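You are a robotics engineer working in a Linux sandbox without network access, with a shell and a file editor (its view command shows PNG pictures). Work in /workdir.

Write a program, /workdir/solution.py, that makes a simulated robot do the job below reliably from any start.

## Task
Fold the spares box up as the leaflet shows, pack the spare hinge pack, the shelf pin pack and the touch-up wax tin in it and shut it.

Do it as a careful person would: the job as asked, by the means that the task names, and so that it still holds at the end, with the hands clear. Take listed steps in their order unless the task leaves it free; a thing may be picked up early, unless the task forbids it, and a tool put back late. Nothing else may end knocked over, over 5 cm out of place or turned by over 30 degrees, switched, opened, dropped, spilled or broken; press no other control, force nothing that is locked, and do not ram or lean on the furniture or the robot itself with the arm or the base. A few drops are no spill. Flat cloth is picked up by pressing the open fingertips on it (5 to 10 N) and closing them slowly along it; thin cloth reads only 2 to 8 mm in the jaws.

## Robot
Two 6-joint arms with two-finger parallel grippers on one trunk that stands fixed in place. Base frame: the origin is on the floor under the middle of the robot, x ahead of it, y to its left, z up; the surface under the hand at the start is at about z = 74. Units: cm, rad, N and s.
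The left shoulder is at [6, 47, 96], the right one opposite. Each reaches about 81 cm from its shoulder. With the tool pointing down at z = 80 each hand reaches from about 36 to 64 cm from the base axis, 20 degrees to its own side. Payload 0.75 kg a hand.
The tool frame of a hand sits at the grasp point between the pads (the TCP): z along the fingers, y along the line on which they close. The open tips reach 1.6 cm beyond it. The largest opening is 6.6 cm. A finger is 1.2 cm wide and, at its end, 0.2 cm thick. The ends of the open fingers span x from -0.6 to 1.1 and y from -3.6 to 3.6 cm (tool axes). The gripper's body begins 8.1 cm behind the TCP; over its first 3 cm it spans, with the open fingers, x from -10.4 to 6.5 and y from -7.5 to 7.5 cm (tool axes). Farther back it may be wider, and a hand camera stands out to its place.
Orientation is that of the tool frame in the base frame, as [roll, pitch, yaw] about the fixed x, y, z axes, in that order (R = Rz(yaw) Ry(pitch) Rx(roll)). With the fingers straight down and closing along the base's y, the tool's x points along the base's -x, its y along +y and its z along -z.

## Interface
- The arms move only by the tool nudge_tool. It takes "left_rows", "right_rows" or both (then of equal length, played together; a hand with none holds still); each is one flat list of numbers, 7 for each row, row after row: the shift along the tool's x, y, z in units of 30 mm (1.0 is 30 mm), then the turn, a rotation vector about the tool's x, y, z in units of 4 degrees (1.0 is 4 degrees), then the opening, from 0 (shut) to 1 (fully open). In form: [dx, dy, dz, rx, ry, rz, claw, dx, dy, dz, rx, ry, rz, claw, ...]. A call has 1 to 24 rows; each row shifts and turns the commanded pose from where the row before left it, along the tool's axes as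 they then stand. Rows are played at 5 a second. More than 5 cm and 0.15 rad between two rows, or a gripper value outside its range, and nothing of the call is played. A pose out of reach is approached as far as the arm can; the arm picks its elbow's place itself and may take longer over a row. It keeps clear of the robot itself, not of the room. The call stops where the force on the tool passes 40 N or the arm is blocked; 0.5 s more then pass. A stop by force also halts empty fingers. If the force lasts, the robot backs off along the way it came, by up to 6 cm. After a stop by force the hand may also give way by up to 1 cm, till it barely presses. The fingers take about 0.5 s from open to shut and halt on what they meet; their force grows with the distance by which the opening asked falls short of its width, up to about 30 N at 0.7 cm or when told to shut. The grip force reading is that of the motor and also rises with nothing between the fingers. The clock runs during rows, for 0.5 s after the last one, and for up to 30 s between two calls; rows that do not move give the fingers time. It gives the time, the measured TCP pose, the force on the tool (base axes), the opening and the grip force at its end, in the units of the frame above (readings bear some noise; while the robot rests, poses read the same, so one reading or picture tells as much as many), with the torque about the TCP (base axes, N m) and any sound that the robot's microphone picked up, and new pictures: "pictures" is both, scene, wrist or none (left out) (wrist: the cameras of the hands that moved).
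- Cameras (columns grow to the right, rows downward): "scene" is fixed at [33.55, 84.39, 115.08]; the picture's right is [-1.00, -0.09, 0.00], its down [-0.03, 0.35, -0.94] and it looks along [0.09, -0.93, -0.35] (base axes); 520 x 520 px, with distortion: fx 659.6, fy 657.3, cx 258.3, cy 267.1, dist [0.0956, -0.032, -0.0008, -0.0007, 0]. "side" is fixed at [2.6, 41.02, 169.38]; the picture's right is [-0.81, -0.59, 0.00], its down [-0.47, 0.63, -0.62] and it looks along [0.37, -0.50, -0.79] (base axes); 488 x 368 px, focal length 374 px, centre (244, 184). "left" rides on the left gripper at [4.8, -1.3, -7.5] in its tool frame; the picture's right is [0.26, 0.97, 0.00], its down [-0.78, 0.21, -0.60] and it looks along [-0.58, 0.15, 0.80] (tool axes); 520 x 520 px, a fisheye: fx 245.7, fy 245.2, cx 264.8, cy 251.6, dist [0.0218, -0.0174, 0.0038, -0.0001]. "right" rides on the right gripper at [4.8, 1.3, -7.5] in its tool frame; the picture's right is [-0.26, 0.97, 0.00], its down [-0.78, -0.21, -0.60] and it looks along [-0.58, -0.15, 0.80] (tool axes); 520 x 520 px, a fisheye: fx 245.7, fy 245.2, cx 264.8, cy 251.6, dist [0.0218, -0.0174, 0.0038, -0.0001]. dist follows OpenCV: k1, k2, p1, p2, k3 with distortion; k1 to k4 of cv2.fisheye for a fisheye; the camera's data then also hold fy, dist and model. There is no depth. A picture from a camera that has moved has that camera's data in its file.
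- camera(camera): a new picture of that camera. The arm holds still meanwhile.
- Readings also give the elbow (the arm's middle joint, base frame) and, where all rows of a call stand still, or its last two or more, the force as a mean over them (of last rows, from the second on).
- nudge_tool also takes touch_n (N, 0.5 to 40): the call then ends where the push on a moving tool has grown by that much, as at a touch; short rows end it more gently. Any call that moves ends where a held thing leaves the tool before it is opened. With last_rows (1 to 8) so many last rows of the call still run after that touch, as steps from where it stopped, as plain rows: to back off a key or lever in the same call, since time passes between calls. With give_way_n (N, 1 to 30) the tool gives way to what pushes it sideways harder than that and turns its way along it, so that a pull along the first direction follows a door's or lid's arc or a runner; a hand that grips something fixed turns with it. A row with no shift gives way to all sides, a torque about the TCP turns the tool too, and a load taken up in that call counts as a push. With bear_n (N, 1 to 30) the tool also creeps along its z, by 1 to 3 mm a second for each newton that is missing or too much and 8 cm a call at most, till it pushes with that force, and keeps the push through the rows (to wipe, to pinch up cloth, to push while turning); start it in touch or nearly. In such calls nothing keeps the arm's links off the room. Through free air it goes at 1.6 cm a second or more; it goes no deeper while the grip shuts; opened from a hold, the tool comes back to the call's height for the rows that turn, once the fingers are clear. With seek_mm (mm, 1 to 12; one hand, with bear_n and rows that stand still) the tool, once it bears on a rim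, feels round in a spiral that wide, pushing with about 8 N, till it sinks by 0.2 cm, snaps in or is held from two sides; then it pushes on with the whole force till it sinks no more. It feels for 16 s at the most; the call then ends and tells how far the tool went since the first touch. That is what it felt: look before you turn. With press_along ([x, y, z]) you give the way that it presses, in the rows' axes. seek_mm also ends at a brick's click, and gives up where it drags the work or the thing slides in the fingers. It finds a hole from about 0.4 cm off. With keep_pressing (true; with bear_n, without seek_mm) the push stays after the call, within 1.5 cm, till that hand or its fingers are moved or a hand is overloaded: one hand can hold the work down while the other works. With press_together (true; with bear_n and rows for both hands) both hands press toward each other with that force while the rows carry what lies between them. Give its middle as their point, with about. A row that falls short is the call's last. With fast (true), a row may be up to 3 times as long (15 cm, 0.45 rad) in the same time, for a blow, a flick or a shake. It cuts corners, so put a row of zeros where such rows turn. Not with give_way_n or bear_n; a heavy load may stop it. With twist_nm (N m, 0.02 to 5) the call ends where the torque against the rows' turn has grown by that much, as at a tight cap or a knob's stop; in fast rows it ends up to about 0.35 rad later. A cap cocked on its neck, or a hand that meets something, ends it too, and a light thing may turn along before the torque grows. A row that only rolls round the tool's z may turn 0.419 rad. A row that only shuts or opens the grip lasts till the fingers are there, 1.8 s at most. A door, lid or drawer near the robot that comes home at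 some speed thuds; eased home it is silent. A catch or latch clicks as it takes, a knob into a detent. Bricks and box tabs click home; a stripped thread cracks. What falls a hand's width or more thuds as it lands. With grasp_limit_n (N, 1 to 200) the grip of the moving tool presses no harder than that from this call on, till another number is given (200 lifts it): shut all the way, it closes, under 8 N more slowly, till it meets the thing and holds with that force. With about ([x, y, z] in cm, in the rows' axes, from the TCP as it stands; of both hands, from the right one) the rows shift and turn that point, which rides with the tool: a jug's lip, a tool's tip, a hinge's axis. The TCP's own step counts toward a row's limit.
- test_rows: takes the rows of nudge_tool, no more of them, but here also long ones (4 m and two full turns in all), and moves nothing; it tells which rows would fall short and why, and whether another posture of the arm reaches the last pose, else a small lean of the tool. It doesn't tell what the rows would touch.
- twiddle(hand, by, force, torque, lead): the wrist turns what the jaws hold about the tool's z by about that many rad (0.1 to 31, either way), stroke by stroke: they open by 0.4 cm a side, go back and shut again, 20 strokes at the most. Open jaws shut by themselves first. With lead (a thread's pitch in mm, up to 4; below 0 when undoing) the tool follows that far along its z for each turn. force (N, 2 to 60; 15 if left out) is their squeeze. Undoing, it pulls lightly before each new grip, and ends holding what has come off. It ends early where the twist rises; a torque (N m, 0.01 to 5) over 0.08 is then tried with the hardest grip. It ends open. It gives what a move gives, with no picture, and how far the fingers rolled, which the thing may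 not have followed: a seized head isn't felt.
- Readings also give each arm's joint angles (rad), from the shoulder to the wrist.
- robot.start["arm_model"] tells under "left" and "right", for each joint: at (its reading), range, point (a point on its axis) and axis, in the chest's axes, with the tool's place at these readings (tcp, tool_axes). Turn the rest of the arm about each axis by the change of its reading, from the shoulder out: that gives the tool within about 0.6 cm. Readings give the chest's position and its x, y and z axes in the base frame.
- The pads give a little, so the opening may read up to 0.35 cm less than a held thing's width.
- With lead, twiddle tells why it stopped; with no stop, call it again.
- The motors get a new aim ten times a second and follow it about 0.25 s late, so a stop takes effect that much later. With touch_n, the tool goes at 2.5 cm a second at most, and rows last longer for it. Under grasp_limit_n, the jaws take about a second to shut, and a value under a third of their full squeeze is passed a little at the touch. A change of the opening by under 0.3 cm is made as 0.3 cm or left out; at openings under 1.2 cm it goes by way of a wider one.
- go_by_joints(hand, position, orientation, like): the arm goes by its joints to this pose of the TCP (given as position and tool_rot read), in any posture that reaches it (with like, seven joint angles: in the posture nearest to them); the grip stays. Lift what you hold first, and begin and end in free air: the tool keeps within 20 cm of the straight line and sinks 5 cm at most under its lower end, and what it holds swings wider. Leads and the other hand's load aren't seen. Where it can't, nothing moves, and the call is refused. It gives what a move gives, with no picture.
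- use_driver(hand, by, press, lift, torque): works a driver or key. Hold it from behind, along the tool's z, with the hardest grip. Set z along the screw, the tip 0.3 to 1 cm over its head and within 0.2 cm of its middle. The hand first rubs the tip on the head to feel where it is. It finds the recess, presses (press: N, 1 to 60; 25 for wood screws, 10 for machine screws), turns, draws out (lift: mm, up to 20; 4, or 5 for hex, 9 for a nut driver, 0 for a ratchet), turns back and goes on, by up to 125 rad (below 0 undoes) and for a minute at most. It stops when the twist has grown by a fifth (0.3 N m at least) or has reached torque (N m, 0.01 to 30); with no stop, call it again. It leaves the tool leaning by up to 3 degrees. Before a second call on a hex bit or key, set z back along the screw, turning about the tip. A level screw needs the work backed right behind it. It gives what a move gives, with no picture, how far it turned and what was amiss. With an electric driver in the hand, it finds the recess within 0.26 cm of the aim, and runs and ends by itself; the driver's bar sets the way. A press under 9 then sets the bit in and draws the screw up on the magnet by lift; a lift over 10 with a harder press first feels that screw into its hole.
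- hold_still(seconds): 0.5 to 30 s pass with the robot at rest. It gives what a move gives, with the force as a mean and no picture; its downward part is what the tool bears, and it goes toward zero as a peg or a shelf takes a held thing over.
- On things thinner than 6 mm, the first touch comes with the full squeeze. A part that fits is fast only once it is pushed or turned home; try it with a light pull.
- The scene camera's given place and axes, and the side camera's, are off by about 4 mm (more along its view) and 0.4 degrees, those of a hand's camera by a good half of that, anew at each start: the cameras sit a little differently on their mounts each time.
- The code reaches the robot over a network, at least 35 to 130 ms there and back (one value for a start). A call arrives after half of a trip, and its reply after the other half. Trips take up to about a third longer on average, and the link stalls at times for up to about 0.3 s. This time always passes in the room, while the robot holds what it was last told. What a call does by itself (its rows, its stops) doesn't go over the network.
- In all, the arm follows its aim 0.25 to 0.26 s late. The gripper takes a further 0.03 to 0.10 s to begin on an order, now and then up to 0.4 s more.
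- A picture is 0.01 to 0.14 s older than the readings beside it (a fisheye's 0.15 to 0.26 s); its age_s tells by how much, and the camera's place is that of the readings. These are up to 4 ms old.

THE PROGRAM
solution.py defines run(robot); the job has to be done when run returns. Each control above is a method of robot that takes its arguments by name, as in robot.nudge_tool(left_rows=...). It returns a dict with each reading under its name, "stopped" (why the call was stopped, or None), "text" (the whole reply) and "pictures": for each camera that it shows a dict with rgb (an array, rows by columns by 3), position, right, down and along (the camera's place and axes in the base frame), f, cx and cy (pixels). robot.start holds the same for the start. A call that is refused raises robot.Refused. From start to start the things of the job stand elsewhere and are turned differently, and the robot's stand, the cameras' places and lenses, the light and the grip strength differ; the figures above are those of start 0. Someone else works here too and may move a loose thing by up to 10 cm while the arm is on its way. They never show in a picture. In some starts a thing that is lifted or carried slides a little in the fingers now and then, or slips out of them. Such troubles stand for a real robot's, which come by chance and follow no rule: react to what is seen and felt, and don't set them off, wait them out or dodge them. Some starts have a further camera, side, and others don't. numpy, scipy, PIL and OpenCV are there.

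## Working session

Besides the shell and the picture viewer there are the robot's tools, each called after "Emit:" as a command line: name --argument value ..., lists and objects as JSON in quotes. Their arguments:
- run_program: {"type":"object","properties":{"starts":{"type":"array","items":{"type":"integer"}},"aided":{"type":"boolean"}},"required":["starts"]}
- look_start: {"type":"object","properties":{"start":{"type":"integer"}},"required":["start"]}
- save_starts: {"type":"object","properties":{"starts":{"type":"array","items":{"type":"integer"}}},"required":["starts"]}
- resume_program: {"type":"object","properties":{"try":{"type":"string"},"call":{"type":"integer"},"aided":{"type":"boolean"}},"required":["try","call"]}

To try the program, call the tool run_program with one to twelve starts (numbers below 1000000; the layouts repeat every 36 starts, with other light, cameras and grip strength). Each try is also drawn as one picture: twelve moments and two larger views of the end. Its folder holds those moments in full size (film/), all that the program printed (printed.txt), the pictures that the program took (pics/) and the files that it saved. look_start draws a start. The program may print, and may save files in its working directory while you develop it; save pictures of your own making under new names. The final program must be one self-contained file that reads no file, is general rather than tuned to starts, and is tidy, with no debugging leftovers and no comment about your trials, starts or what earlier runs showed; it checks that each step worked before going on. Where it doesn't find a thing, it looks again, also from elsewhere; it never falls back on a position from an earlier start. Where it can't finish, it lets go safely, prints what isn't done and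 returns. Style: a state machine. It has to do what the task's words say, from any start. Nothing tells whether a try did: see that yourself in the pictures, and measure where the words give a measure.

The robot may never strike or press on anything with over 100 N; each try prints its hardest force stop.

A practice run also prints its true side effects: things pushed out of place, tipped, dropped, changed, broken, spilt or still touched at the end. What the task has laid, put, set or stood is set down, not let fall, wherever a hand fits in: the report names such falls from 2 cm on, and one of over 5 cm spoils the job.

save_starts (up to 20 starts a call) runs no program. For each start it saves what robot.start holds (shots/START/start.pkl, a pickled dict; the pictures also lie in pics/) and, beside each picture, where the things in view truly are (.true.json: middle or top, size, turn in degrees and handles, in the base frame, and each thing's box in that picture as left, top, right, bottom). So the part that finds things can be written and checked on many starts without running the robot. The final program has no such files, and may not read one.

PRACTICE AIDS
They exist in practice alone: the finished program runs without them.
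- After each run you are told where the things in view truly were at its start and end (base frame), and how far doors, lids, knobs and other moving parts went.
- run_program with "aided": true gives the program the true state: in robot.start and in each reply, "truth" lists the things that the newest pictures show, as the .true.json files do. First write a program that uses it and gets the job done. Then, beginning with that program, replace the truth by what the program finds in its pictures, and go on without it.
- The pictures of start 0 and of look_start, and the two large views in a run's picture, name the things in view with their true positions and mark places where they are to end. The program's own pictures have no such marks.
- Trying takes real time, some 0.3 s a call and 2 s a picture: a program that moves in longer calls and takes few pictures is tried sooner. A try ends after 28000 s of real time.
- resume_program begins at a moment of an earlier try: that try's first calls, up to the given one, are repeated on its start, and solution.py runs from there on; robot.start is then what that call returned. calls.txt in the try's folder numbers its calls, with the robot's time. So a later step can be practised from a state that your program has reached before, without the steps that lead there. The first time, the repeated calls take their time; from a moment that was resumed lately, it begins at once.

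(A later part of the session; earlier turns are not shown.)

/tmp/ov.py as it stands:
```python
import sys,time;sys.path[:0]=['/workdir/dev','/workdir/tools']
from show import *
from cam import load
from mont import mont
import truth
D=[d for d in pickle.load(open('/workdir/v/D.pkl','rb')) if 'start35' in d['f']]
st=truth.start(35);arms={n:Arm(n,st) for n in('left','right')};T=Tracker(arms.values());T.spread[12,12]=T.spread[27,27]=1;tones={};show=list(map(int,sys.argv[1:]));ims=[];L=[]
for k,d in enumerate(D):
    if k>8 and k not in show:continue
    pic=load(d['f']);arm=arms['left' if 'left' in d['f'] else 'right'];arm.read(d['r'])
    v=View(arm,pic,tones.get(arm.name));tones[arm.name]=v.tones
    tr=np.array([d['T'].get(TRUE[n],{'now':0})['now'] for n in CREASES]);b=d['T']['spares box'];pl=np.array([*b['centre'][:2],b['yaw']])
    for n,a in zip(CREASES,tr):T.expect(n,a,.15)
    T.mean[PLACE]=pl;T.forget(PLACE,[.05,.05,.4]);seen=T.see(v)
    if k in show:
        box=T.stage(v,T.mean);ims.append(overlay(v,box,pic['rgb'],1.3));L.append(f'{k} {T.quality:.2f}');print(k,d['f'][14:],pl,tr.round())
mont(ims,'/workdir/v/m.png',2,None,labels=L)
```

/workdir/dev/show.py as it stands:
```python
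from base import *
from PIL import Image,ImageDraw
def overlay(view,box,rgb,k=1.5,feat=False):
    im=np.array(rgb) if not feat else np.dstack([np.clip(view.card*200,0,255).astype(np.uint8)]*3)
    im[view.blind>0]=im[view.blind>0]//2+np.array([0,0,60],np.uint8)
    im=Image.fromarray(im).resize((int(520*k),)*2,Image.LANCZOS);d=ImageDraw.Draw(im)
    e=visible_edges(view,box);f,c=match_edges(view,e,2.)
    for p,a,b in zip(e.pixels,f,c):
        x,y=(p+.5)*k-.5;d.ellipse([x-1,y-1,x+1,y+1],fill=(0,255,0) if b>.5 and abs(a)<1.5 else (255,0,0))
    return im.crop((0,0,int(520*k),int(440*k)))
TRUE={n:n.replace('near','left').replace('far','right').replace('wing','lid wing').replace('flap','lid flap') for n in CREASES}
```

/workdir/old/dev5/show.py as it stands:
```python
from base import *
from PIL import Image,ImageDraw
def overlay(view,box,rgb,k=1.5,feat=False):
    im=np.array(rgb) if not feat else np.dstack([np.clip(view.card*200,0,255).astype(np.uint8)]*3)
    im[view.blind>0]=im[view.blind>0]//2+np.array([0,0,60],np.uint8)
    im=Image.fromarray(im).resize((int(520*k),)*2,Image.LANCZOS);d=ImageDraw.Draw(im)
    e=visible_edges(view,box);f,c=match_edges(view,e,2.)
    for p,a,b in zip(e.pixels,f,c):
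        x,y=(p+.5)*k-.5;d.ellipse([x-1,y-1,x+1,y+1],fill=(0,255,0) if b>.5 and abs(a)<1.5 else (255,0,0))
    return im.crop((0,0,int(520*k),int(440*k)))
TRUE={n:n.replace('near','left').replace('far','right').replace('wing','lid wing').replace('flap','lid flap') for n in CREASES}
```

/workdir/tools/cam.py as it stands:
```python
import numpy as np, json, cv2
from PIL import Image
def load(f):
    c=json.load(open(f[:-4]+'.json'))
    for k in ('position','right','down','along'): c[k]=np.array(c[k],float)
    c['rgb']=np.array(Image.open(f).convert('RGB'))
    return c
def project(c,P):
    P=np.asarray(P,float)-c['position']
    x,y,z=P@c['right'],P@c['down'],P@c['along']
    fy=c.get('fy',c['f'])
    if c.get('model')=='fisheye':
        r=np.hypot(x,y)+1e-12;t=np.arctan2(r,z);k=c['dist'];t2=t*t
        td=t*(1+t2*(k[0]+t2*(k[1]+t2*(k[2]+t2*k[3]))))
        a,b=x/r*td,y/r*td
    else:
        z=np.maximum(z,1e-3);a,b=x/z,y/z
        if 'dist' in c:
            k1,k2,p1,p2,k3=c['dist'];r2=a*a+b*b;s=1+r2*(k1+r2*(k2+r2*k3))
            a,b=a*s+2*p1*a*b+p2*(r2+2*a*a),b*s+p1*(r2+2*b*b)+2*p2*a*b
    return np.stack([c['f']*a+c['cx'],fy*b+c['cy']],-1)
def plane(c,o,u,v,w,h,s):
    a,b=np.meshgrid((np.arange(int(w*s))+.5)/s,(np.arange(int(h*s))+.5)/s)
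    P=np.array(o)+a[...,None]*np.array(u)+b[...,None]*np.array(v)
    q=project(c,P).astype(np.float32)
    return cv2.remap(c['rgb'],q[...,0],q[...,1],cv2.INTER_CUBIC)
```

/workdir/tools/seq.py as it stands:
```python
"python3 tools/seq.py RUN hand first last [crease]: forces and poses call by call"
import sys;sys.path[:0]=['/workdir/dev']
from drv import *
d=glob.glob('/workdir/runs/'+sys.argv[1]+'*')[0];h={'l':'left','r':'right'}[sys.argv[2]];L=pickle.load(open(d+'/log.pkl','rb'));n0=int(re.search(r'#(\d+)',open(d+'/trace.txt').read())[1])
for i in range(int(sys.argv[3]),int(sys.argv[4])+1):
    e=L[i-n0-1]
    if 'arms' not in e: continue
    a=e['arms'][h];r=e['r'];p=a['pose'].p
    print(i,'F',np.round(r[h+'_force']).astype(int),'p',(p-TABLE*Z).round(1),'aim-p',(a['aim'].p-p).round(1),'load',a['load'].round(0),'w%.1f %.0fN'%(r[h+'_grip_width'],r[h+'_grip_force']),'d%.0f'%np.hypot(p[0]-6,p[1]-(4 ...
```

```bash
cd /workdir && sed -n '95p;102p;109p' src/e_moves.py; python3 tools/seq.py 130_start168 r 174 187;echo; python3 tools/seq.py 130_start173 r 246 259; echo; python3 tools/seq.py 130_start175 r 96 109; echo; python3 tools/seq.py 130_start172 r 216 223
```

```text
    hand.go(*(cut.hand(cut.at(edge + x, z), -6, wide, 1) for x, z in ((.55, -.1), (-nudge, 0))), step=.25, rest=2)
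    w = hand.width
        hand.play([hand.aim] * 2 + [hand.aim._replace(w=OPEN)] * 2, rest=0)
175 F [-6 -8  1] p [ 30.8 -18.2   7.8] aim-p [-0.1 -0.1  0.2] load [0. 0. 0.] w6.6 0N d38 
176 F [-4 -5  2] p [ 30.8 -18.2   7.8] aim-p [-0.1 -0.1  0.2] load [0. 0. 0.] w6.6 0N d38 
178 F [-5 -6  1] p [ 30.8 -18.2   7.8] aim-p [-0.1 -0.1  0.2] load [0. 0. 0.] w6.6 0N d38 
179 F [1 1 4] p [ 29.8 -18.6   1.5] aim-p [0.1 0.1 0.3] load [0. 0. 0.] w6.6 0N d37 
180 F [1 0 4] p [ 29.9 -18.6   0.8] aim-p [0.1 0.1 0.3] load [0. 0. 0.] w6.6 0N d37 
181 F [-14 -14  16] p [ 29.9 -18.5   0.3] aim-p [0.8 0.2 0.1] load [0. 0. 0.] w6.6 0N d37 
182 F [-2 -3 16] p [ 30.3 -18.4   0.4] aim-p [-0.4 -0.1 -0. ] load [ -0.  -0. -25.] w5.6 6N d38 
183 F [-10  -8  19] p [ 31.3 -18.2   2.3] aim-p [0.1 0.1 0.2] load [ -0.  -0. -25.] w4.5 8N d38 
184 F [ 4  5 10] p [ 30.3 -18.4   1.1] aim-p [ 0.3  0.1 -0. ] load [ -0.  -0. -25.] w4.5 9N d37 
185 F [-5 -3  1] p [ 30.1 -18.3   1.4] aim-p [0. 0. 0.] load [0. 0. 0.] w6.2 0N d37 stopped in row 4 (
186 F [-4 -4  1] p [ 30.3 -18.3   1.3] aim-p [-0.1 -0.   0. ] load [0. 0. 0.] w5.3 0N d38 
187 F [ 5  5 -7] p [ 30.4 -18.2   1.6] aim-p [-0.2 -0.2 -0.2] load [0. 0. 0.] w6.6 0N d38 

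247 F [-8 -6  0] p [ 35.  -23.9   7.7] aim-p [ 0.  -0.2  0.3] load [0. 0. 0.] w5.5 0N d37 
248 F [-5 -5  1] p [ 35.  -23.9   7.8] aim-p [-0.  -0.2  0.2] load [0. 0. 0.] w5.5 0N d37 
250 F [-6 -5  1] p [ 35.  -23.9   7.8] aim-p [-0.  -0.2  0.2] load [0. 0. 0.] w5.5 0N d37 
251 F [2 0 5] p [ 34.7 -25.4   1.4] aim-p [ 0.2 -0.   0.4] load [0. 0. 0.] w5.5 0N d36 
252 F [1 1 5] p [ 34.7 -25.4   0.5] aim-p [0.3 0.  0.5] load [0. 0. 0.] w5.5 0N d36 
253 F [-13 -16  16] p [ 35.  -25.4   0.3] aim-p [0.  1.2 0. ] load [0. 0. 0.] w5.3 4N d36 
254 F [-3 -4 18] p [ 35.  -25.3   0.4] aim-p [-0.  -0.1 -0.1] load [ -0.  -0. -24.] w4.6 8N d36 
255 F [-6 -9 24] p [ 35.  -24.4   2. ] aim-p [-0.  -0.1 -0.2] load [ -0.  -0. -24.] w4.6 8N d37 
256 F [ 4  5 12] p [ 35.  -25.1   1. ] aim-p [ 0.   0.1 -0.2] load [ -0.  -0. -24.] w4.6 9N d36 
257 F [1 2 0] p [ 35.1 -25.7   1.2] aim-p [0. 0. 0.] load [0. 0. 0.] w6.3 0N d36 stopped in row 4 (
258 F [0 2 1] p [ 35.1 -25.6   1.2] aim-p [-0.1 -0.1  0. ] load [0. 0. 0.] w6.1 0N d36 
259 F [ 4  4 -7] p [ 35.3 -25.6   1.5] aim-p [-0.3 -0.1 -0.3] load [0. 0. 0.] w6.6 0N d36 

96 F [-7 -6  0] p [ 31.5 -21.4   7.8] aim-p [-0.   0.   0.2] load [0. 0. 0.] w6.6 0N d36 
97 F [-5 -6  2] p [ 31.5 -21.3   7.8] aim-p [-0.1 -0.   0.2] load [0. 0. 0.] w6.6 0N d36 
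99 F [-5 -4  2] p [ 31.5 -21.3   7.8] aim-p [-0.1 -0.1  0.2] load [0. 0. 0.] w6.6 0N d36 
100 F [2 2 4] p [ 30.6 -21.7   1.7] aim-p [0.1 0.1 0.2] load [0. 0. 0.] w6.6 0N d35 
101 F [1 1 4] p [ 30.5 -21.8   0.8] aim-p [0.2 0.2 0.3] load [0. 0. 0.] w6.6 0N d35 
102 F [-3 -2  2] p [ 30.8 -21.6   0.8] aim-p [-0.1 -0.1  0.2] load [0. 0. 0.] w6.6 0N d36 
103 F [-12 -10  13] p [ 30.9 -21.6   0.3] aim-p [0.5 0.2 0.1] load [0. 0. 0.] w6.6 0N d36 
104 F [-2 -3 17] p [ 31.1 -21.5   0.4] aim-p [-0.2 -0.1 -0.1] load [ -0.  -0. -24.] w5.8 9N d36 
105 F [-9 -8 17] p [ 32.2 -21.1   2.3] aim-p [0.1 0.1 0.3] load [ -0.  -0. -24.] w4.5 8N d37 
106 F [5 3 8] p [ 31.3 -21.4   1.2] aim-p [ 0.1  0.  -0.1] load [ -0.  -0. -24.] w4.3 7N d36 
107 F [2 1 3] p [ 31.1 -21.4   1.4] aim-p [0. 0. 0.] load [0. 0. 0.] w5.9 0N d36 stopped in row 4 (
108 F [2 1 0] p [ 31.1 -21.3   1.3] aim-p [-0.1 -0.1  0.1] load [0. 0. 0.] w5.7 0N d36 
109 F [ 5  4 -7] p [ 31.2 -21.4   1.6] aim-p [-0.1 -0.1 -0.3] load [0. 0. 0.] w6.6 0N d36 

217 F [0 1 0] p [ 30.3 -32.9   8.3] aim-p [-0.4 -0.2 -0.3] load [0. 0. 0.] w6.6 0N d28 
218 F [2 1 4] p [ 29.4 -33.2   2.1] aim-p [-0.2 -0.2 -0.3] load [0. 0. 0.] w6.6 0N d27 
219 F [2 1 5] p [ 29.4 -33.3   1.3] aim-p [-0.2 -0.1 -0.2] load [0. 0. 0.] w6.6 0N d27 
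220 F [ 6  5 -5] p [ 29.3 -33.2   1.4] aim-p [-0.1 -0.1 -0.4] load [0. 0. 0.] w6.6 0N d27 
221 F [1 1 3] p [ 29.  -33.4   0.4] aim-p [0. 0. 0.] load [0. 0. 0.] w6.6 0N d27 stopped in row 9 (
222 F [0 0 2] p [ 29.  -33.4   0.4] aim-p [0. 0. 0.] load [0. 0. 0.] w6.6 0N d27 
223 F [ 6  5 -7] p [ 29.2 -33.3   0.7] aim-p [-0.2 -0.1 -0.3] load [0. 0. 0.] w6.6 0N d27 
```

```bash
cd /workdir && sed -n '/== shut/,$p' runs/130_start172/trace.txt | cut -c1-260 | head -70; echo; sed -n '/== shut/,$p' runs/125_start158/trace.txt | cut -c1-260 | head -30
```

```text
== shut #932 t=1987 fw=90/90? top=77/82 in=100/97 lid=24/26 flap=64/63 ns=90/89 nW=91/90 nfe=90/90? nbe=86/86 fs=90/89 fW=96/96 ffe=90/90? fbe=88/88 @38.4,-4.1,0 e-0.3,0.1,0
#932 press r
#941 bring_lid_over l
== tuck #953 t=2048 fw=89/90 top=76/82 in=100/97 bw=1/85 lid=26/49 flap=64/63? ns=90/89? nW=91/90 nfe=90/90 nbe=90/89 fs=89/89? fW=97/96 ffe=90/90 fbe=90/89 @38.3,-4.2,0 e-0.5,0.0,0
#968   look r 4p q0.65 lid=64/60 @38.6,-4.9,0 e-0.3,0.1,0
#968 FAULT can't make out the lid ['tuck:367', 'look_at_lid:401', 'look:37', 'look:216']
== recover #968 t=2090 fw=91/90? top=76/82 in=100/97 bw=90/90 lid=64/60 flap=65/63 ns=88/89 nW=91/90 nfe=90/90? nbe=90/90 fs=90/89 fW=97/96 ffe=90/90? fbe=90/90 @38.6,-4.9,0 e-0.3,0.1,0
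#981   look l 2p q0.77  @38.5,-5.3,1 e-0.4,0.0,-0
== lift_lid #981 t=2136 fw=90/90? top=75/82 in=100/97 bw=47/47 lid=33/33 flap=66/63 ns=90/89 nW=91/90 nfe=90/90? nbe=90/87 fs=89/89 fW=97/96 ffe=90/90? fbe=90/89 @38.5,-5.3,1 e-0.4,0.0,-0
== shut #981 t=2136 fw=90/90? top=75/82 in=100/97 bw=47/47 lid=33/33 flap=66/63 ns=90/89 nW=91/90 nfe=90/90? nbe=90/87 fs=89/89 fW=97/96 ffe=90/90? fbe=90/89 @38.5,-5.3,1 e-0.4,0.0,-0
#981 press r
#990 bring_lid_over l
#997   look l 1p q0.67  @38.5,-5.3,1 e-0.4,0.0,-0
== tuck #1008 t=2222 fw=90/90 top=75/82 in=100/97 bw=48/90 lid=34/42 flap=66/63? ns=89/89? nW=91/90 nfe=90/90 nbe=90/90 fs=90/89? fW=97/96 ffe=90/90 fbe=90/90 @38.5,-5.3,1 e-0.4,0.0,-0
#1023   look r 4p q0.67 lid=64/60 @38.8,-6.3,1 e-0.3,0.0,-0
#1023 FAULT can't make out the lid ['tuck:367', 'look_at_lid:401', 'look:37', 'look:216']
== recover #1023 t=2265 fw=91/90? top=76/82 in=100/97 bw=90/90 lid=64/60 flap=64/63 ns=88/89 nW=91/90 nfe=90/90? nbe=90/90 fs=90/89 fW=97/96 ffe=90/90? fbe=90/90 @38.8,-6.3,1 e-0.3,0.0,-0
#1033   look l 1p q0.58  @38.8,-6.6,1 e-0.2,0.0,0
#1037   look l 1p q0.78 lid=33/33 @38.8,-6.4,1 e-0.2,0.2,0
== lift_lid #1037 t=2313 fw=88/90 top=75/82 in=100/97 bw=48/47 lid=33/33 flap=63/63 ns=88/89 nW=90/90 nfe=90/90 nbe=88/87 fs=92/89? fW=97/96 ffe=90/90? fbe=90/89? @38.8,-6.4,1 e-0.2,0.2,0
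== shut #1037 t=2313 fw=88/90 top=75/82 in=100/97 bw=48/47 lid=33/33 flap=63/63 ns=88/89 nW=90/90 nfe=90/90 nbe=88/87 fs=92/89? fW=97/96 ffe=90/90? fbe=90/89? @38.8,-6.4,1 e-0.2,0.2,0
#1037 press r
#1048 bring_lid_over l
#1055   look l 1p q0.71  @38.7,-6.5,1 e-0.3,0.1,0
== tuck #1066 t=2400 fw=89/90 top=75/82 in=100/97 bw=48/88 lid=33/42 flap=63/63? ns=88/89? nW=90/90 nfe=90/90 nbe=90/90 fs=90/89? fW=97/96 ffe=90/90 fbe=90/90 @38.7,-6.5,1 e-0.3,0.1,0
#1081   look r 4p q0.67 lid=64/59 @39.0,-7.3,1 e-0.2,0.1,0
#1081 FAULT can't make out the lid ['tuck:367', 'look_at_lid:401', 'look:37', 'look:216']
== recover #1081 t=2441 fw=90/90? top=75/82 in=100/97 bw=91/90 lid=64/59 flap=64/63 ns=88/89 nW=90/90 nfe=90/90? nbe=90/90 fs=90/89 fW=97/96 ffe=90/90? fbe=90/90 @39.0,-7.3,1 e-0.2,0.1,0
#1091   look l 1p q0.57  @38.9,-7.6,2 e-0.2,0.1,1
#1095   look l 1p q0.79 lid=33/33 @38.9,-7.5,2 e-0.2,0.2,1
== lift_lid #1095 t=2488 fw=88/90 top=75/82 in=100/97 bw=48/47 lid=33/33 flap=64/63 ns=88/89 nW=90/90 nfe=90/90 nbe=89/87 fs=91/89? fW=97/96 ffe=90/90? fbe=90/89? @38.9,-7.5,2 e-0.2,0.2,1
== shut #1095 t=2488 fw=88/90 top=75/82 in=100/97 bw=48/47 lid=33/33 flap=64/63 ns=88/89 nW=90/90 nfe=90/90 nbe=89/87 fs=91/89? fW=97/96 ffe=90/90? fbe=90/89? @38.9,-7.5,2 e-0.2,0.2,1
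#1095 press r
#1106 bring_lid_over l
#1113   look l 1p q0.71  @38.9,-7.5,1 e-0.2,0.2,0
== tuck #1124 t=2577 fw=89/90 top=75/82 in=100/97 bw=48/89 lid=32/42 flap=64/63? ns=89/89? nW=90/90 nfe=90/90 nbe=90/90 fs=90/89? fW=97/96 ffe=90/90 fbe=90/90 @38.9,-7.5,1 e-0.2,0.2,0
#1133   look r 2p q0.63 lid=59/59 @39.1,-8.4,1 e-0.2,0.1,0
#1143   look r 1p q0.70 lid=86/85 @39.1,-8.3,2 e-0.2,0.2,-0
#1147   look r 1p q0.87  @39.0,-8.3,2 e-0.3,0.2,-0
== check #1157 t=2682 fw=90/90 top=75/82 in=100/97 bw=87/88 lid=5/94 flap=90/86 ns=88/89? nW=90/90? nfe=90/90 nbe=90/90 fs=90/90? fW=97/96 ffe=90/90 fbe=90/90 @39.0,-8.3,2 e-0.3,0.2,-0
#1162   look r 1p q0.78 lid=93/94 @39.3,-8.2,2 e0.0,0.3,0
END fw=89/90 top=75/82 in=100/97 bw=88/88? lid=93/94 flap=90/86 ns=89/90 nW=90/90 nfe=90/90 nbe=90/90? fs=93/90 fW=97/96 ffe=90/90 fbe=90/90? @39.3,-8.2,2 e0.0,0.3,0 1164 176

== shut #826 t=1753 fw=91/90? top=77/83 in=100/96? lid=23/25 flap=66/65 ns=89/89 nW=91/91 nfe=90/90? nbe=83/83 fs=90/90 fW=91/91 ffe=90/90? fbe=92/92 @39.2,-7.2,-5 e0.6,-0.3,0
#826 press r
#835 bring_lid_over l
== tuck #847 t=1813 fw=91/90 top=77/83 in=100/96 bw=1/84 lid=24/49 flap=66/65? ns=89/89? nW=91/91 nfe=90/90 nbe=90/89 fs=90/90? fW=91/91 ffe=90/90 fbe=90/92 @39.2,-7.1,-5 e0.6,-0.2,0
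#862   look r 4p q0.60 lid=64/60 @39.2,-7.6,-5 e0.6,-0.2,-1
#862 FAULT can't make out the lid ['tuck:367', 'look_at_lid:401', 'look:37', 'look:216']
== recover #862 t=1857 fw=90/90? top=77/84 in=100/96 bw=90/90 lid=64/60 flap=64/65 ns=89/89 nW=91/91 nfe=90/90? nbe=90/90 fs=90/90 fW=91/91 ffe=90/90? fbe=90/92 @39.2,-7.6,-5 e0.6,-0.2,-1
#879   look l 3p q0.70  @39.0,-8.0,-5 e0.6,-0.2,-1
#885   look l 1p q0.70 flap=66/65 @39.0,-8.0,-5 e0.6,-0.2,-1
== lift_lid #885 t=1954 fw=90/90? top=77/84 in=100/96? bw=49/47 lid=32/33 flap=66/65 ns=89/89 nW=91/91 nfe=90/90 nbe=89/86 fs=90/90 fW=92/91 ffe=90/90? fbe=91/92 @39.0,-8.0,-5 e0.6,-0.2,-1
== shut #885 t=1954 fw=90/90? top=77/84 in=100/96? bw=49/47 lid=32/33 flap=66/65 ns=89/89 nW=91/91 nfe=90/90 nbe=89/86 fs=90/90 fW=92/91 ffe=90/90? fbe=91/92 @39.0,-8.0,-5 e0.6,-0.2,-1
#885 press r
#895 bring_lid_over l
#902   look l 1p q0.67  @39.0,-8.0,-5 e0.5,-0.2,-1
== tuck #913 t=2043 fw=90/90 top=77/84 in=100/96 bw=49/88 lid=32/42 flap=66/65? ns=89/89? nW=91/91 nfe=90/90 nbe=90/90 fs=90/90? fW=92/90 ffe=90/90 fbe=90/92 @39.0,-8.0,-5 e0.5,-0.2,-1
#925   look r 3p q0.59 lid=60/58 @39.1,-8.8,-5 e0.6,-0.2,-1
#939   look r 2p q0.72 lid=82/81 @39.1,-8.8,-5 e0.6,-0.2,-1
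#943   look r 1p q0.87  @39.1,-8.8,-5 e0.6,-0.2,-1
== check #955 t=2171 fw=89/90 top=77/84 in=100/95 bw=87/88 lid=5/94 flap=90/86 ns=90/90? nW=91/90? nfe=90/90 nbe=90/90 fs=90/90? fW=92/90 ffe=90/90 fbe=90/90 @39.1,-8.8,-5 e0.6,-0.2,-1
#960   look r 1p q0.71 lid=94/94 @39.1,-8.7,-4 e0.6,-0.1,-0
END fw=89/90 top=77/84 in=100/95 bw=87/88? lid=94/94 flap=90/86 ns=90/90 nW=91/90 nfe=90/90 nbe=90/90? fs=91/90 fW=92/90 ffe=90/90 fbe=90/90? @39.1,-8.7,-4 e0.6,-0.1,-0 961 143
```

```bash
cd /workdir && cat src/c_sight.py; cat tools/ov.py
```

```text
# ---------------------------------------------------------------------------------- seeing

def finger(w):
    """Corners of a finger at an opening, in tool axes from the point between the tips."""
    return np.array([(x, w / 2 + y, -up) for up, wide, thick in
                     ((0, .7, .2), (1.6, 1.4, 1), (3.6, 2.2, 1.8), (5.6, 2.9, 2.4), (7.4, 2.9, 2.4))
                     for x in (-wide, wide) for y in (0, thick)])


class View:
    """A picture from a hand's fisheye."""

    def __init__(self, arm, picture, tones=None):
        self.arm, self.joints = arm, arm.angles
        self.focus = np.array([picture["f"], picture["fy"]])
        self.centre = np.array([picture["cx"], picture["cy"]])
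        self.dist = np.array(picture["dist"], float)
        tip, tool = arm.forward(self.joints)[:2]
        self.seat = tool.T @ (picture["position"] - tip + arm.stand)
        self.mount = tool.T @ np.column_stack([picture[k] for k in ("right", "down", "along")])
        self.locate(arm.offset, np.zeros(6), arm.stand)
        rgb = cv2.GaussianBlur(picture["rgb"].astype(np.float32), (0, 0), .7)
        rows, columns = np.indices(rgb.shape[:2])
        hidden = (np.hypot(columns - self.centre[0], rows - self.centre[1]) > 290).astype(np.uint8)
        hidden[440:] = 1
        for side in (1, -1):
            corners = self.project(self.tip + (finger(arm.width) * (1, side, 1)) @ self.tool.T)
            cv2.fillConvexPoly(hidden, cv2.convexHull(corners.astype(np.int32)), 1)
        self.tones = tones or self.find_tones(rgb[hidden == 0])
        white, wood = self.tones
        self.colour = rgb / white
        least, most = self.colour.min(2), self.colour.max(2)
        self.card = (least - wood * most) / (1 - wood)      # 1 on lit card, 0 on wood and cut edges
        black = cv2.morphologyEx((most < .24).astype(np.uint8), cv2.MORPH_OPEN, np.ones((7, 7)))
        self.hidden = cv2.dilate(hidden, np.ones((7, 7)))
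        self.blind = self.hidden | cv2.dilate(black, np.ones((7, 7)))
        # 1 for card and paper, -1 for wood and 0 where nothing can be seen
        self.whiteness = np.clip(5 * (least / (most + 1e-3) - wood) / (1 - wood) - 2, -1, 1) * (1 - self.blind)

    def imagined(self, pose):
        """The same camera, without a picture, with the hand at another pose."""
        view = copy.copy(self)
        view.joints, view.blind = self.arm.solve(pose) - self.arm.offset, self.hidden
        return view

    @staticmethod
    def find_tones(pixels):
        """The colour of lit card, and the share of blue in the wood."""
        blue = pixels.min(1)
        white = np.median(pixels[blue > np.percentile(blue, 95)], axis=0)
        pixels = pixels / white
        pixels = pixels[pixels.max(1) > .3]
        shares = pixels.min(1) / pixels.max(1)
        return white, np.median(shares[shares < .78])

    def locate(self, offset, slip, stand):
        """Sets the camera's place from the arm's errors and the camera's slip on the hand."""
        tip, self.tool, pivots, self.hinges = self.arm.forward(self.joints + offset)
        self.tip, self.pivots = tip + stand - self.arm.stand, pivots + stand - self.arm.stand
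        self.eye = self.tip + self.tool @ (self.seat + slip[:3])
        self.R = self.tool @ turn(slip[3:]) @ self.mount

    def project(self, points):
        local = (points - self.eye) @ self.R
        radius = np.hypot(local[..., :1], local[..., 1:2]) + 1e-9
        angle = np.arctan2(radius, local[..., 2:])
        bent = angle * np.polyval([*self.dist[::-1], 1], angle ** 2)
        return local[..., :2] / radius * bent * self.focus + self.centre

    def on_plane(self, pixels, height):
        """The points of a level plane that these pixels show."""
        flat = (pixels - self.centre) / self.focus
        bent = np.linalg.norm(flat, axis=-1, keepdims=True) + 1e-9
        angle = bent
        for _ in range(4):
            angle = bent / np.polyval([*self.dist[::-1], 1], angle ** 2)
        rays = np.concatenate([flat / bent * np.sin(angle), np.cos(angle)], -1) @ self.R.T
        return self.eye + rays * (height - self.eye[2]) / np.minimum(rays[..., 2:], -1e-3)

    @staticmethod
    def read(image, pixels, outside=0., order=1):
        return map_coordinates(image, [pixels[..., 1], pixels[..., 0]], order=order, cval=outside)

    def off_card(self, points):
        """Which of these points the picture shows in the colour of wood or of an item."""
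        return self.read(self.whiteness, self.project(points), order=0) < -.5

    def sees(self, pixels):
        return self.read(self.blind, pixels, 1, 0) == 0


Edges = namedtuple("Edges", "panel cut faint points pixels normals pull")


def visible_edges(view, box, among=slice(None)):
    """The edge points of the box at which this view should show card giving way to brown."""
    points, outs, normals = (part[among] for part in box.rim())
    panel, cut = SHAPE.panel[among], SHAPE.cut[among]
    distance = np.linalg.norm(view.eye - points, axis=1, keepdims=True)
    toward = (view.eye - points) / distance
    facing = (normals * toward).sum(1, keepdims=True)
    across = np.cross(np.cross(outs, normals), toward)
    across /= np.linalg.norm(across, axis=1, keepdims=True)
    across *= np.sign((across * outs).sum(1, keepdims=True))
    face = np.sign(facing) * normals
    points = points + CARD / 2 * np.where(cut[:, None], face, across)
    band = -CARD * (face * across).sum(1) * view.focus[0] / distance[:, 0]     # its width in pixels
    own = np.arange(len(NAMES))[:, None] == panel
    inside = np.where(own, -np.inf, box.hits(view.eye, points - .2 * across)).max(0)
    behind = np.where(own, -np.inf, box.hits(view.eye, points + .25 * across))
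    beyond, backdrop = behind.max(0), box.turns[behind.argmax(0), 2, 2]
    brink = (facing[:, 0] < 0) & (face[:, 2] > .5) & (np.abs(backdrop) < .4)    # a lit top before a dim wall
    faint = ~cut & (np.isfinite(beyond) | (points[:, 2] < TABLE + .6))          # these may be lost in shadow
    pixels = view.project(points)
    keep = (view.sees(pixels) & (inside < .2) & (beyond < .4 - .2 * ~brink) & (np.abs(facing[:, 0]) > .12)
            & (np.isinf(beyond) | cut & (band > 1.3) | brink))
    points, pixels, across = points[keep], pixels[keep], across[keep]
    slopes = np.stack([view.project(points + .01 * way) - pixels for way in (X, Y, Z)], 2) * 100
    along = np.einsum("nij,nj->ni", slopes, np.cross(outs, normals)[keep])
    ways = along[:, ::-1] * (1, -1) / np.linalg.norm(along, axis=1, keepdims=True)
    pull = np.einsum("ni,nij->nj", ways, slopes)
    sign = np.sign((pull * across).sum(1, keepdims=True))
    return Edges(panel[keep], cut[keep], faint[keep], points, pixels, ways * sign, pull * sign)


def match_edges(view, edges, reach):
    """How far out (pixels) the picture has each edge, and how clearly (0 to 1)."""
    steps = np.arange(-reach - 2, reach + 2.1, .5)
    pixels = edges.pixels[:, None] + steps[:, None] * edges.normals[:, None]
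    values = view.read(view.card, pixels)
    inner, outer = np.maximum(values[:, :-6], values[:, 1:-5]), values[:, 5:-1]
    steps = steps[3:-3]
    clear = np.clip((inner - outer) / np.maximum(inner, .3) * 1.7, 0, 1) * (inner > .12)
    clear *= view.sees(pixels[:, 3:-3])
    drop = values[:, 1:-5] - values[:, 5:-1]
    peaks = (drop[:, 1:-1] >= drop[:, :-2]) & (drop[:, 1:-1] > drop[:, 2:])
    best = (peaks * (clear * np.exp(-.5 * (steps / reach) ** 2))[:, 1:-1]).argmax(1) + 1
    rows = np.arange(len(best))
    before, top, after = (drop[rows, best + k] for k in (-1, 0, 1))
    fine = .25 * (before - after) / np.minimum(before - 2 * top + after, -1e-6)
    return steps[best] + np.clip(fine, -.5, .5), clear[rows, best] * peaks[rows, best - 1]


def agreement(view, box, among=slice(None), reach=2.):
    """For each edge that should be seen: its panel, how well the picture bears it out, its weight."""
    edges = visible_edges(view, box, among)
    found, clear = match_edges(view, edges, reach)
    fits = clear * np.exp(-.5 * (found / reach) ** 2)
    return edges.panel, fits, np.where(edges.faint, np.maximum(fits, .2), 1)


PLACE, ANGLES, JITTER = slice(30, 33), slice(33, 47), slice(47, 53)
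SURE = 3            # degrees of doubt under which a crease's angle counts as known
UNSURE = 5          # and from which it has to be searched for
PARTNERS = {"front wall": "inner wall", "back wall": "lid"}     # walls that are best told by what they carry

Fit = namedtuple("Fit", "quality support state spread seen")


class Tracker:
    """A Kalman filter on the arms' joint offsets, their cameras' seats and the box's state."""

    def __init__(self, arms):
        self.arms = list(arms)
        self.flip = 1
        self.mean = np.zeros(53)
        hand = [.01, .008, .008, .04, .04, .04] + [.17] * 3 + [.003] * 3 + [.3, .15, .12]
        self.spread = np.diag(np.square(hand * 2 + [9, 9, 30] + [.2] * 14 + [0] * 6))

    @property
    def box(self):
        return Box(self.mean[PLACE], self.mean[ANGLES], self.flip)

    def likely_boxes(self):
        """The box with its very doubtful creases at angles all over their likely range."""
        doubts = np.sqrt(np.diag(self.spread)[ANGLES])
        doubts[doubts <= 8] = 0
        return [Box(self.mean[PLACE], self.mean[ANGLES] + k * doubts, self.flip)
                for k in ((-2, -1, 0, 1, 2) if doubts.any() else (0,))]

    def hand(self, arm):
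        """Where the state has an arm's joint offsets, its camera's slip and its stand."""
        first = 15 * self.arms.index(arm)
        return slice(first, first + 6), slice(first + 6, first + 12), slice(first + 12, first + 15)

    def forget(self, where, doubt):
        index = np.arange(len(self.mean))[where]
        self.spread[index] = self.spread[:, index] = 0
        self.spread[index, index] = np.square(doubt)

    def expect(self, name, angle, doubt):
        """Notes that a crease has been worked, and about where it should have come to rest."""
        index = ANGLES.start + CREASES.index(name)
        self.mean[index] = angle
        self.forget([index], doubt)

    def loosen(self, place, angles):
        """Allows for the box having shifted, and for these creases having moved by so much."""
        more = np.zeros(len(self.mean))
        more[PLACE] = place, place, 4 * place
        more[ANGLES] = [angles.get(name, .1 + .8 * (abs(angle) > 1.5)) for name, angle in self.box.angles.items()]
        self.spread += np.diag(more ** 2)

    def doubt(self, name):
        index = ANGLES.start + CREASES.index(name)
        return np.sqrt(self.spread[index, index])

    def adopt(self, mean, spread):
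        self.mean, self.spread = mean, spread
        for arm in self.arms:
            arm.offset, _, arm.stand = (mean[part].copy() for part in self.hand(arm))

    def touch(self, arm, height):
        """Learns from the fingertips being at a known height."""
        tip, _, pivots, hinges = arm.forward(arm.angles + arm.offset)
        slope = np.zeros(len(self.mean))
        joints, _, stand = self.hand(arm)
        slope[joints], slope[stand] = np.cross(hinges, tip - pivots)[:, 2], Z
        gain = self.spread @ slope / (slope @ self.spread @ slope + .04 ** 2)
        self.adopt(self.mean + gain * (height - tip[2]), self.spread - np.outer(gain, slope @ self.spread))

    def stage(self, view, state):
        """Puts the camera where this state has it, and gives the state's box."""
        joints, slip, stand = self.hand(view.arm)
        view.locate(state[joints], state[slip] + state[JITTER], state[stand])
        return Box(state[PLACE], state[ANGLES], self.flip)

    def place_camera(self, view):
        """Puts the camera of any picture where the present state has it."""
        view.locate(*(self.mean[part] for part in self.hand(view.arm)))

    def slopes(self, view, box, edges):
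        """How many pixels each edge point moves out for each unit of the state."""
        def about(pivots, hinges):
            return np.einsum("nj,nkj->nk", edges.pull, np.cross(hinges, edges.points[:, None] - pivots))

        joints, slip, stand = self.hand(view.arm)
        result = np.zeros((len(edges.points), len(self.mean)))
        result[:, joints], result[:, stand] = -about(view.pivots, view.hinges), -edges.pull
        result[:, slip] = result[:, JITTER] = -np.hstack([edges.pull @ view.tool, about(view.eye, view.tool.T)])
        result[:, PLACE] = np.hstack([edges.pull[:, :2], np.radians(about(box.origin, Z))])
        pivots = np.einsum("kij,kj->ki", box.turns, [p.crease for p in PANELS.values()]) + box.shifts
        outs = np.einsum("kij,kj->ki", box.turns, [p.out for p in PANELS.values()])
        swings = about(pivots, np.cross(outs, box.turns[:, :, 2])) * MOVES[:, edges.panel].T
        result[:, ANGLES] = np.radians(swings[:, 1:])
        return result

    def refine(self, view, state, reaches, trusted):
        """Fits the state to the edges of the trusted panels."""
        prior = np.linalg.inv(self.spread)
        for reach in reaches:
            box = self.stage(view, state)
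            edges = visible_edges(view, box, trusted[SHAPE.panel])
            found, clear = match_edges(view, edges, reach)
            slopes, step = self.slopes(view, box, edges), np.zeros(len(state))
            for scale in np.maximum(reach / np.arange(1.5, 5), .9):
                miss = (found - slopes @ step) / scale
                weights = clear ** 2 * np.where(edges.cut, .3, .1) / (scale * (1 + miss ** 2)) ** 2
                sureness = prior + slopes.T @ (weights[:, None] * slopes)
                step = np.linalg.solve(sureness, slopes.T @ (weights * found) - prior @ (state - self.mean))
            state = state + step
        return state, np.linalg.inv(sureness)

    def scan(self, view, state, names, trusted):
        """Tries one crease at all its likely angles, or two together more coarsely."""
        index = [ANGLES.start + CREASES.index(name) for name in names]
        doubts, grids, coarse = np.array([self.doubt(name) for name in names]), [], 1.7 ** (len(names) - 1)
        for name, mean, doubt in zip(names, self.mean[index], doubts):
            reach, most = (3 * doubt, 100) if name in ("back wall", "lid") else (max(2.5 * doubt, 48), 150)
            angles = np.arange(mean - reach, mean + reach, coarse * (1.3 if name == "lid" else 2.5))
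            grids.append(angles[(angles > (-50 if "ear" in name else -8)) & (angles < most)])
        faces = SHAPE.faces[(MOVES[NAMES.index(names[0])] & trusted)[SHAPE.label(SHAPE.faces)]]

        def score(angles):
            state[index] = angles
            box = self.stage(view, state)
            _, fits, weights = agreement(view, box, trusted[SHAPE.panel], 2.5 * coarse)
            return ((fits - .35) @ weights - (5 if "lid" in names else 1.5) * view.off_card(box.folded(faces)).sum()
                    - 3 * np.log1p(((angles - self.mean[index]) / doubts) ** 2 / 3).sum())

        state[index] = max(itertools.product(*grids), key=score)

    def search(self, view, reach, twist):
        """The state with the box where its outline fits best, within so many cm and degrees."""
        state = self.mean.copy()
        box = self.stage(view, state)
        points, outs, _ = box.rim()
        around = (points + 1.6 * outs)[SHAPE.cut][::3]
        around = around[np.isinf(box.hits(view.eye, around).max(0))]
        points = np.vstack([box.folded(SHAPE.faces[::3]), around]) - box.origin
        signs = np.where(np.arange(len(points)) < len(points) - len(around), 1, -1.5)
        image = cv2.GaussianBlur(view.whiteness, (0, 0), 2)
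        steps = np.linspace(-reach, reach, 2 * min(int(reach), 13) + 1)
        places = box.origin + np.array([(x, y, 0) for x in steps for y in steps])
        best = -np.inf
        for yaw in np.arange(-twist, twist + .1, 4.):
            pixels = view.project(places[:, None] + points @ spin(Z, yaw).T)
            scores = view.read(image, pixels, order=0) @ signs
            if scores.max() > best:
                best, state[PLACE] = scores.max(), [*places[scores.argmax(), :2], box.place[2] + yaw]
        return state

    def fit(self, view, state, reaches):
        """Fits the state to a picture: first the panels that are well known, then the others."""
        def placed():
            return np.array([not set(lineage(name)) & set(doubtful) for name in NAMES])

        doubtful = [name for name in CREASES if self.doubt(name) >= UNSURE]
        state, spread = self.refine(view, state, reaches, placed())
        while doubtful:
            names = [doubtful.pop(0)]
            if PARTNERS.get(names[0]) in doubtful:
                names.append(doubtful.pop(doubtful.index(PARTNERS[names[0]])))
            self.scan(view, state, names, placed())
            state, spread = self.refine(view, state, (3,), placed())
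        state, spread = self.refine(view, state, (4, 3, 2.5), placed())
        box = self.stage(view, state)
        panels, fits, weights = agreement(view, box)
        support, expected = (np.bincount(panels, values, len(NAMES)) for values in (fits * weights, weights))
        seen = {name for group in (np.eye(len(NAMES)), MOVES)
                for name, good in zip(NAMES, group @ support > np.maximum(3, group @ expected / 2)) if good}
        surprise = (state - self.mean) @ np.linalg.solve(self.spread, state - self.mean)
        lid = box.folded(SHAPE.faces[SHAPE.label(SHAPE.faces) == NAMES.index("lid")])
        quality = (support.sum() / (expected.sum() + 10) - max(0, surprise - 60) / 300
                   - max(0, 6 * view.off_card(lid).mean() - .2))
        return Fit(quality, support.sum(), state, spread, seen)

    def adopt_fit(self, view, fit):
        """Takes the fit over, but for the doubtful creases that the picture doesn't show."""
        guesses = [(name, angle, self.doubt(name)) for name, angle in self.box.angles.items()]
        self.adopt(fit.state, fit.spread)
        self.stage(view, fit.state)
        for name, angle, doubt in guesses:
            if doubt >= UNSURE and name not in fit.seen:
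                self.expect(name, angle, doubt)
            elif doubt >= UNSURE and self.doubt(name) >= SURE:
                self.expect(name, self.box[name], max(UNSURE, self.doubt(name)))

    def see(self, view, reach=0):
        """Takes in a picture; with a reach (cm), the box is looked for that far off if need be."""
        self.mean[JITTER] = 0
        self.forget(JITTER, [.06] * 3 + [.002] * 3)
        fit = self.fit(view, self.mean.copy(), (14, 9, 6, 4))
        if fit.quality < .7 and reach:
            loose = copy.copy(self)
            loose.spread = self.spread.copy()
            loose.forget(PLACE, [9, 9, 30])
            found = self.search(view, reach, 44)
            near, far = (tracker.fit(view, found.copy(), (20, 14, 9, 6, 4)) for tracker in (self, loose))
            far = far._replace(quality=(far.quality - .04) * (far.support > 50))
            fit = max(fit, near, far, key=lambda f: f.quality)
        self.quality = fit.quality
        if fit.quality > .55:
            self.adopt_fit(view, fit)
        return fit.quality > .55

    def worth(self, view, names):
        """How much a picture from an imagined view would tell of the box's place and these creases."""
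        box = self.stage(view, self.mean)
        edges = visible_edges(view, box)
        wanted = [*range(PLACE.start, PLACE.stop), *(ANGLES.start + CREASES.index(n) for n in names)]
        slopes = self.slopes(view, box, edges)[edges.cut][:, wanted] * ([.1, .1, .5] + [1.5] * len(names))
        doubts = np.diag(np.linalg.inv(.05 * slopes.T @ slopes + .02 * np.eye(len(wanted))))
        return -np.log(doubts + .1).sum() + np.log(1 + edges.cut.sum())
"python3 tools/ov.py RUN call... : refit logged pictures, draw overlays to v/ov.png"
import sys,json;sys.path[:0]=['/workdir/dev']
from drv import *
from show import overlay,Image
def load(run):
    d=sorted(glob.glob('/workdir/runs/'+run+'*'),key=len)[0];L=pickle.load(open(d+'/log.pkl','rb'))
    m=re.search(r'#(\d+)',open(d+('/trace.txt' if os.path.exists(d+'/trace.txt') else '/printed.txt')).read());n0=int(m[1]) if m else 0
    snap=pickle.load(open(sorted(glob.glob(d+'/snap_*.pkl'))[0],'rb'))
    files=sorted((f for f in glob.glob(d+'/pics/*.png') if not os.path.basename(f).startswith('000_')),key=lambda f:int(os.path.basename(f).split('_')[0]))
    pics=[(i,e) for i,e in enumerate(L,n0+1) if 'pic' in e];files=files[-len(pics):]
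    return snap,{i:(e,f) for (i,e),f in zip(pics,files)}
def rebuild(snap,e,f):
    p=e['pic'];tr=snap['tracker'];tr.flip=p['flip'];tr.adopt(p['mean'].copy(),p['spread'].copy())
    arm=tr.arms[p['hand']=='right'];arm.angles=p['joints'];arm.width=p['width']
    pic=json.load(open(f[:-3]+'json'));pic['rgb']=np.array(Image.open(f).convert('RGB'));pic['position']=np.array(pic['position'])
    return tr,View(arm,pic,p['tones']),pic['rgb']
def versus(tr,e,names=None):
    T=e['T'];b=tr.box;t=T['spares box']
    return ' '.join(f"{short(n)}={b[n]:.0f}({tr.doubt(n):.0f})/{T[true_name(n,b.flip)]['now']:.0f}" for n in CREASES if true_name(n,b.flip) in T and (abs(b[n]-T[true_name(n,b.flip)]['now'])>2.5 or tr.doubt(n)>3))+' e%.1f,%.1f,%.0f'%(b.place[0]-t['centre'][0],b.place[1]-t['centre'][1],(b.place[2]-t['yaw']+90)%180-90)
if __name__=='__main__':
    snap,P=load(sys.argv[1]);ims=[]
    if len(sys.argv)<3: print(list(P))
    for c in sys.argv[2:]:
        e,f=P[int(c)];tr,v,rgb=rebuild(snap,e,f);ok=tr.see(v,13);print(c,ok,'q%.2f'%tr.quality,versus(tr,e))
        ims.append(overlay(v,tr.stage(v,tr.mean),rgb,1.2 if len(sys.argv)<5 else .95))
    if ims:
        n=min(3,len(ims));w,h=ims[0].size;S=Image.new('RGB',(w*n,h*((len(ims)+n-1)//n)))
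        for k,im in enumerate(ims):S.paste(im,(k%n*w,k//n*h))
        S.save('/workdir/v/ov.png')
```

```bash
cd /workdir && python3 tools/ov.py 130_start172 | tr ',' '\n' | tail -32 | tr '\n' ' '; echo; python3 tools/ov.py 125_start158 | tr ',' '\n' | tail -26 | tr '\n' ' '
```

```text
 959  962  965  968  978  981  986  993  997  1014  1017  1020  1023  1033  1037  1044  1051  1055  1072  1075  1078  1081  1091  1095  1102  1109  1113  1130  1133  1143  1147  1162] 
 784  787  798  803  810  826  831  838  853  856  859  862  871  874  879  885  891  898  902  919  922  925  935  939  943  960] 
```

```bash
cd /workdir && python3 tools/ov.py 130_start172 959 962 965 968 1130 1133
```

```text
959 True q0.62 top=76(5)/82 in=100(6)/97 lid=64(6)/60 flap=64(12)/63 nfe=90(5)/90 ffe=90(5)/90 e-0.4,-0.1,0
962 True q0.60 top=76(4)/82 in=100(6)/97 lid=64(6)/60 nfe=90(5)/90 ffe=90(5)/90 e-0.4,0.1,0
965 True q0.64 top=76(4)/82 in=100(6)/97 lid=64(6)/60 nfe=90(5)/90 ffe=90(5)/90 e-0.3,0.1,0
968 True q0.65 top=76(4)/82 in=100(6)/97 lid=64(6)/60 nfe=90(5)/90 ffe=90(5)/90 e-0.3,0.1,0
1130 False q0.33 top=75(5)/82 in=100(6)/97 lid=64(6)/58 flap=64(12)/63 nfe=90(6)/90 ffe=90(6)/90 e-0.4,1.0,0
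1133 True q0.63 top=75(5)/82 in=100(6)/97 nfe=90(6)/90 ffe=90(6)/90 e-0.2,0.1,0
```

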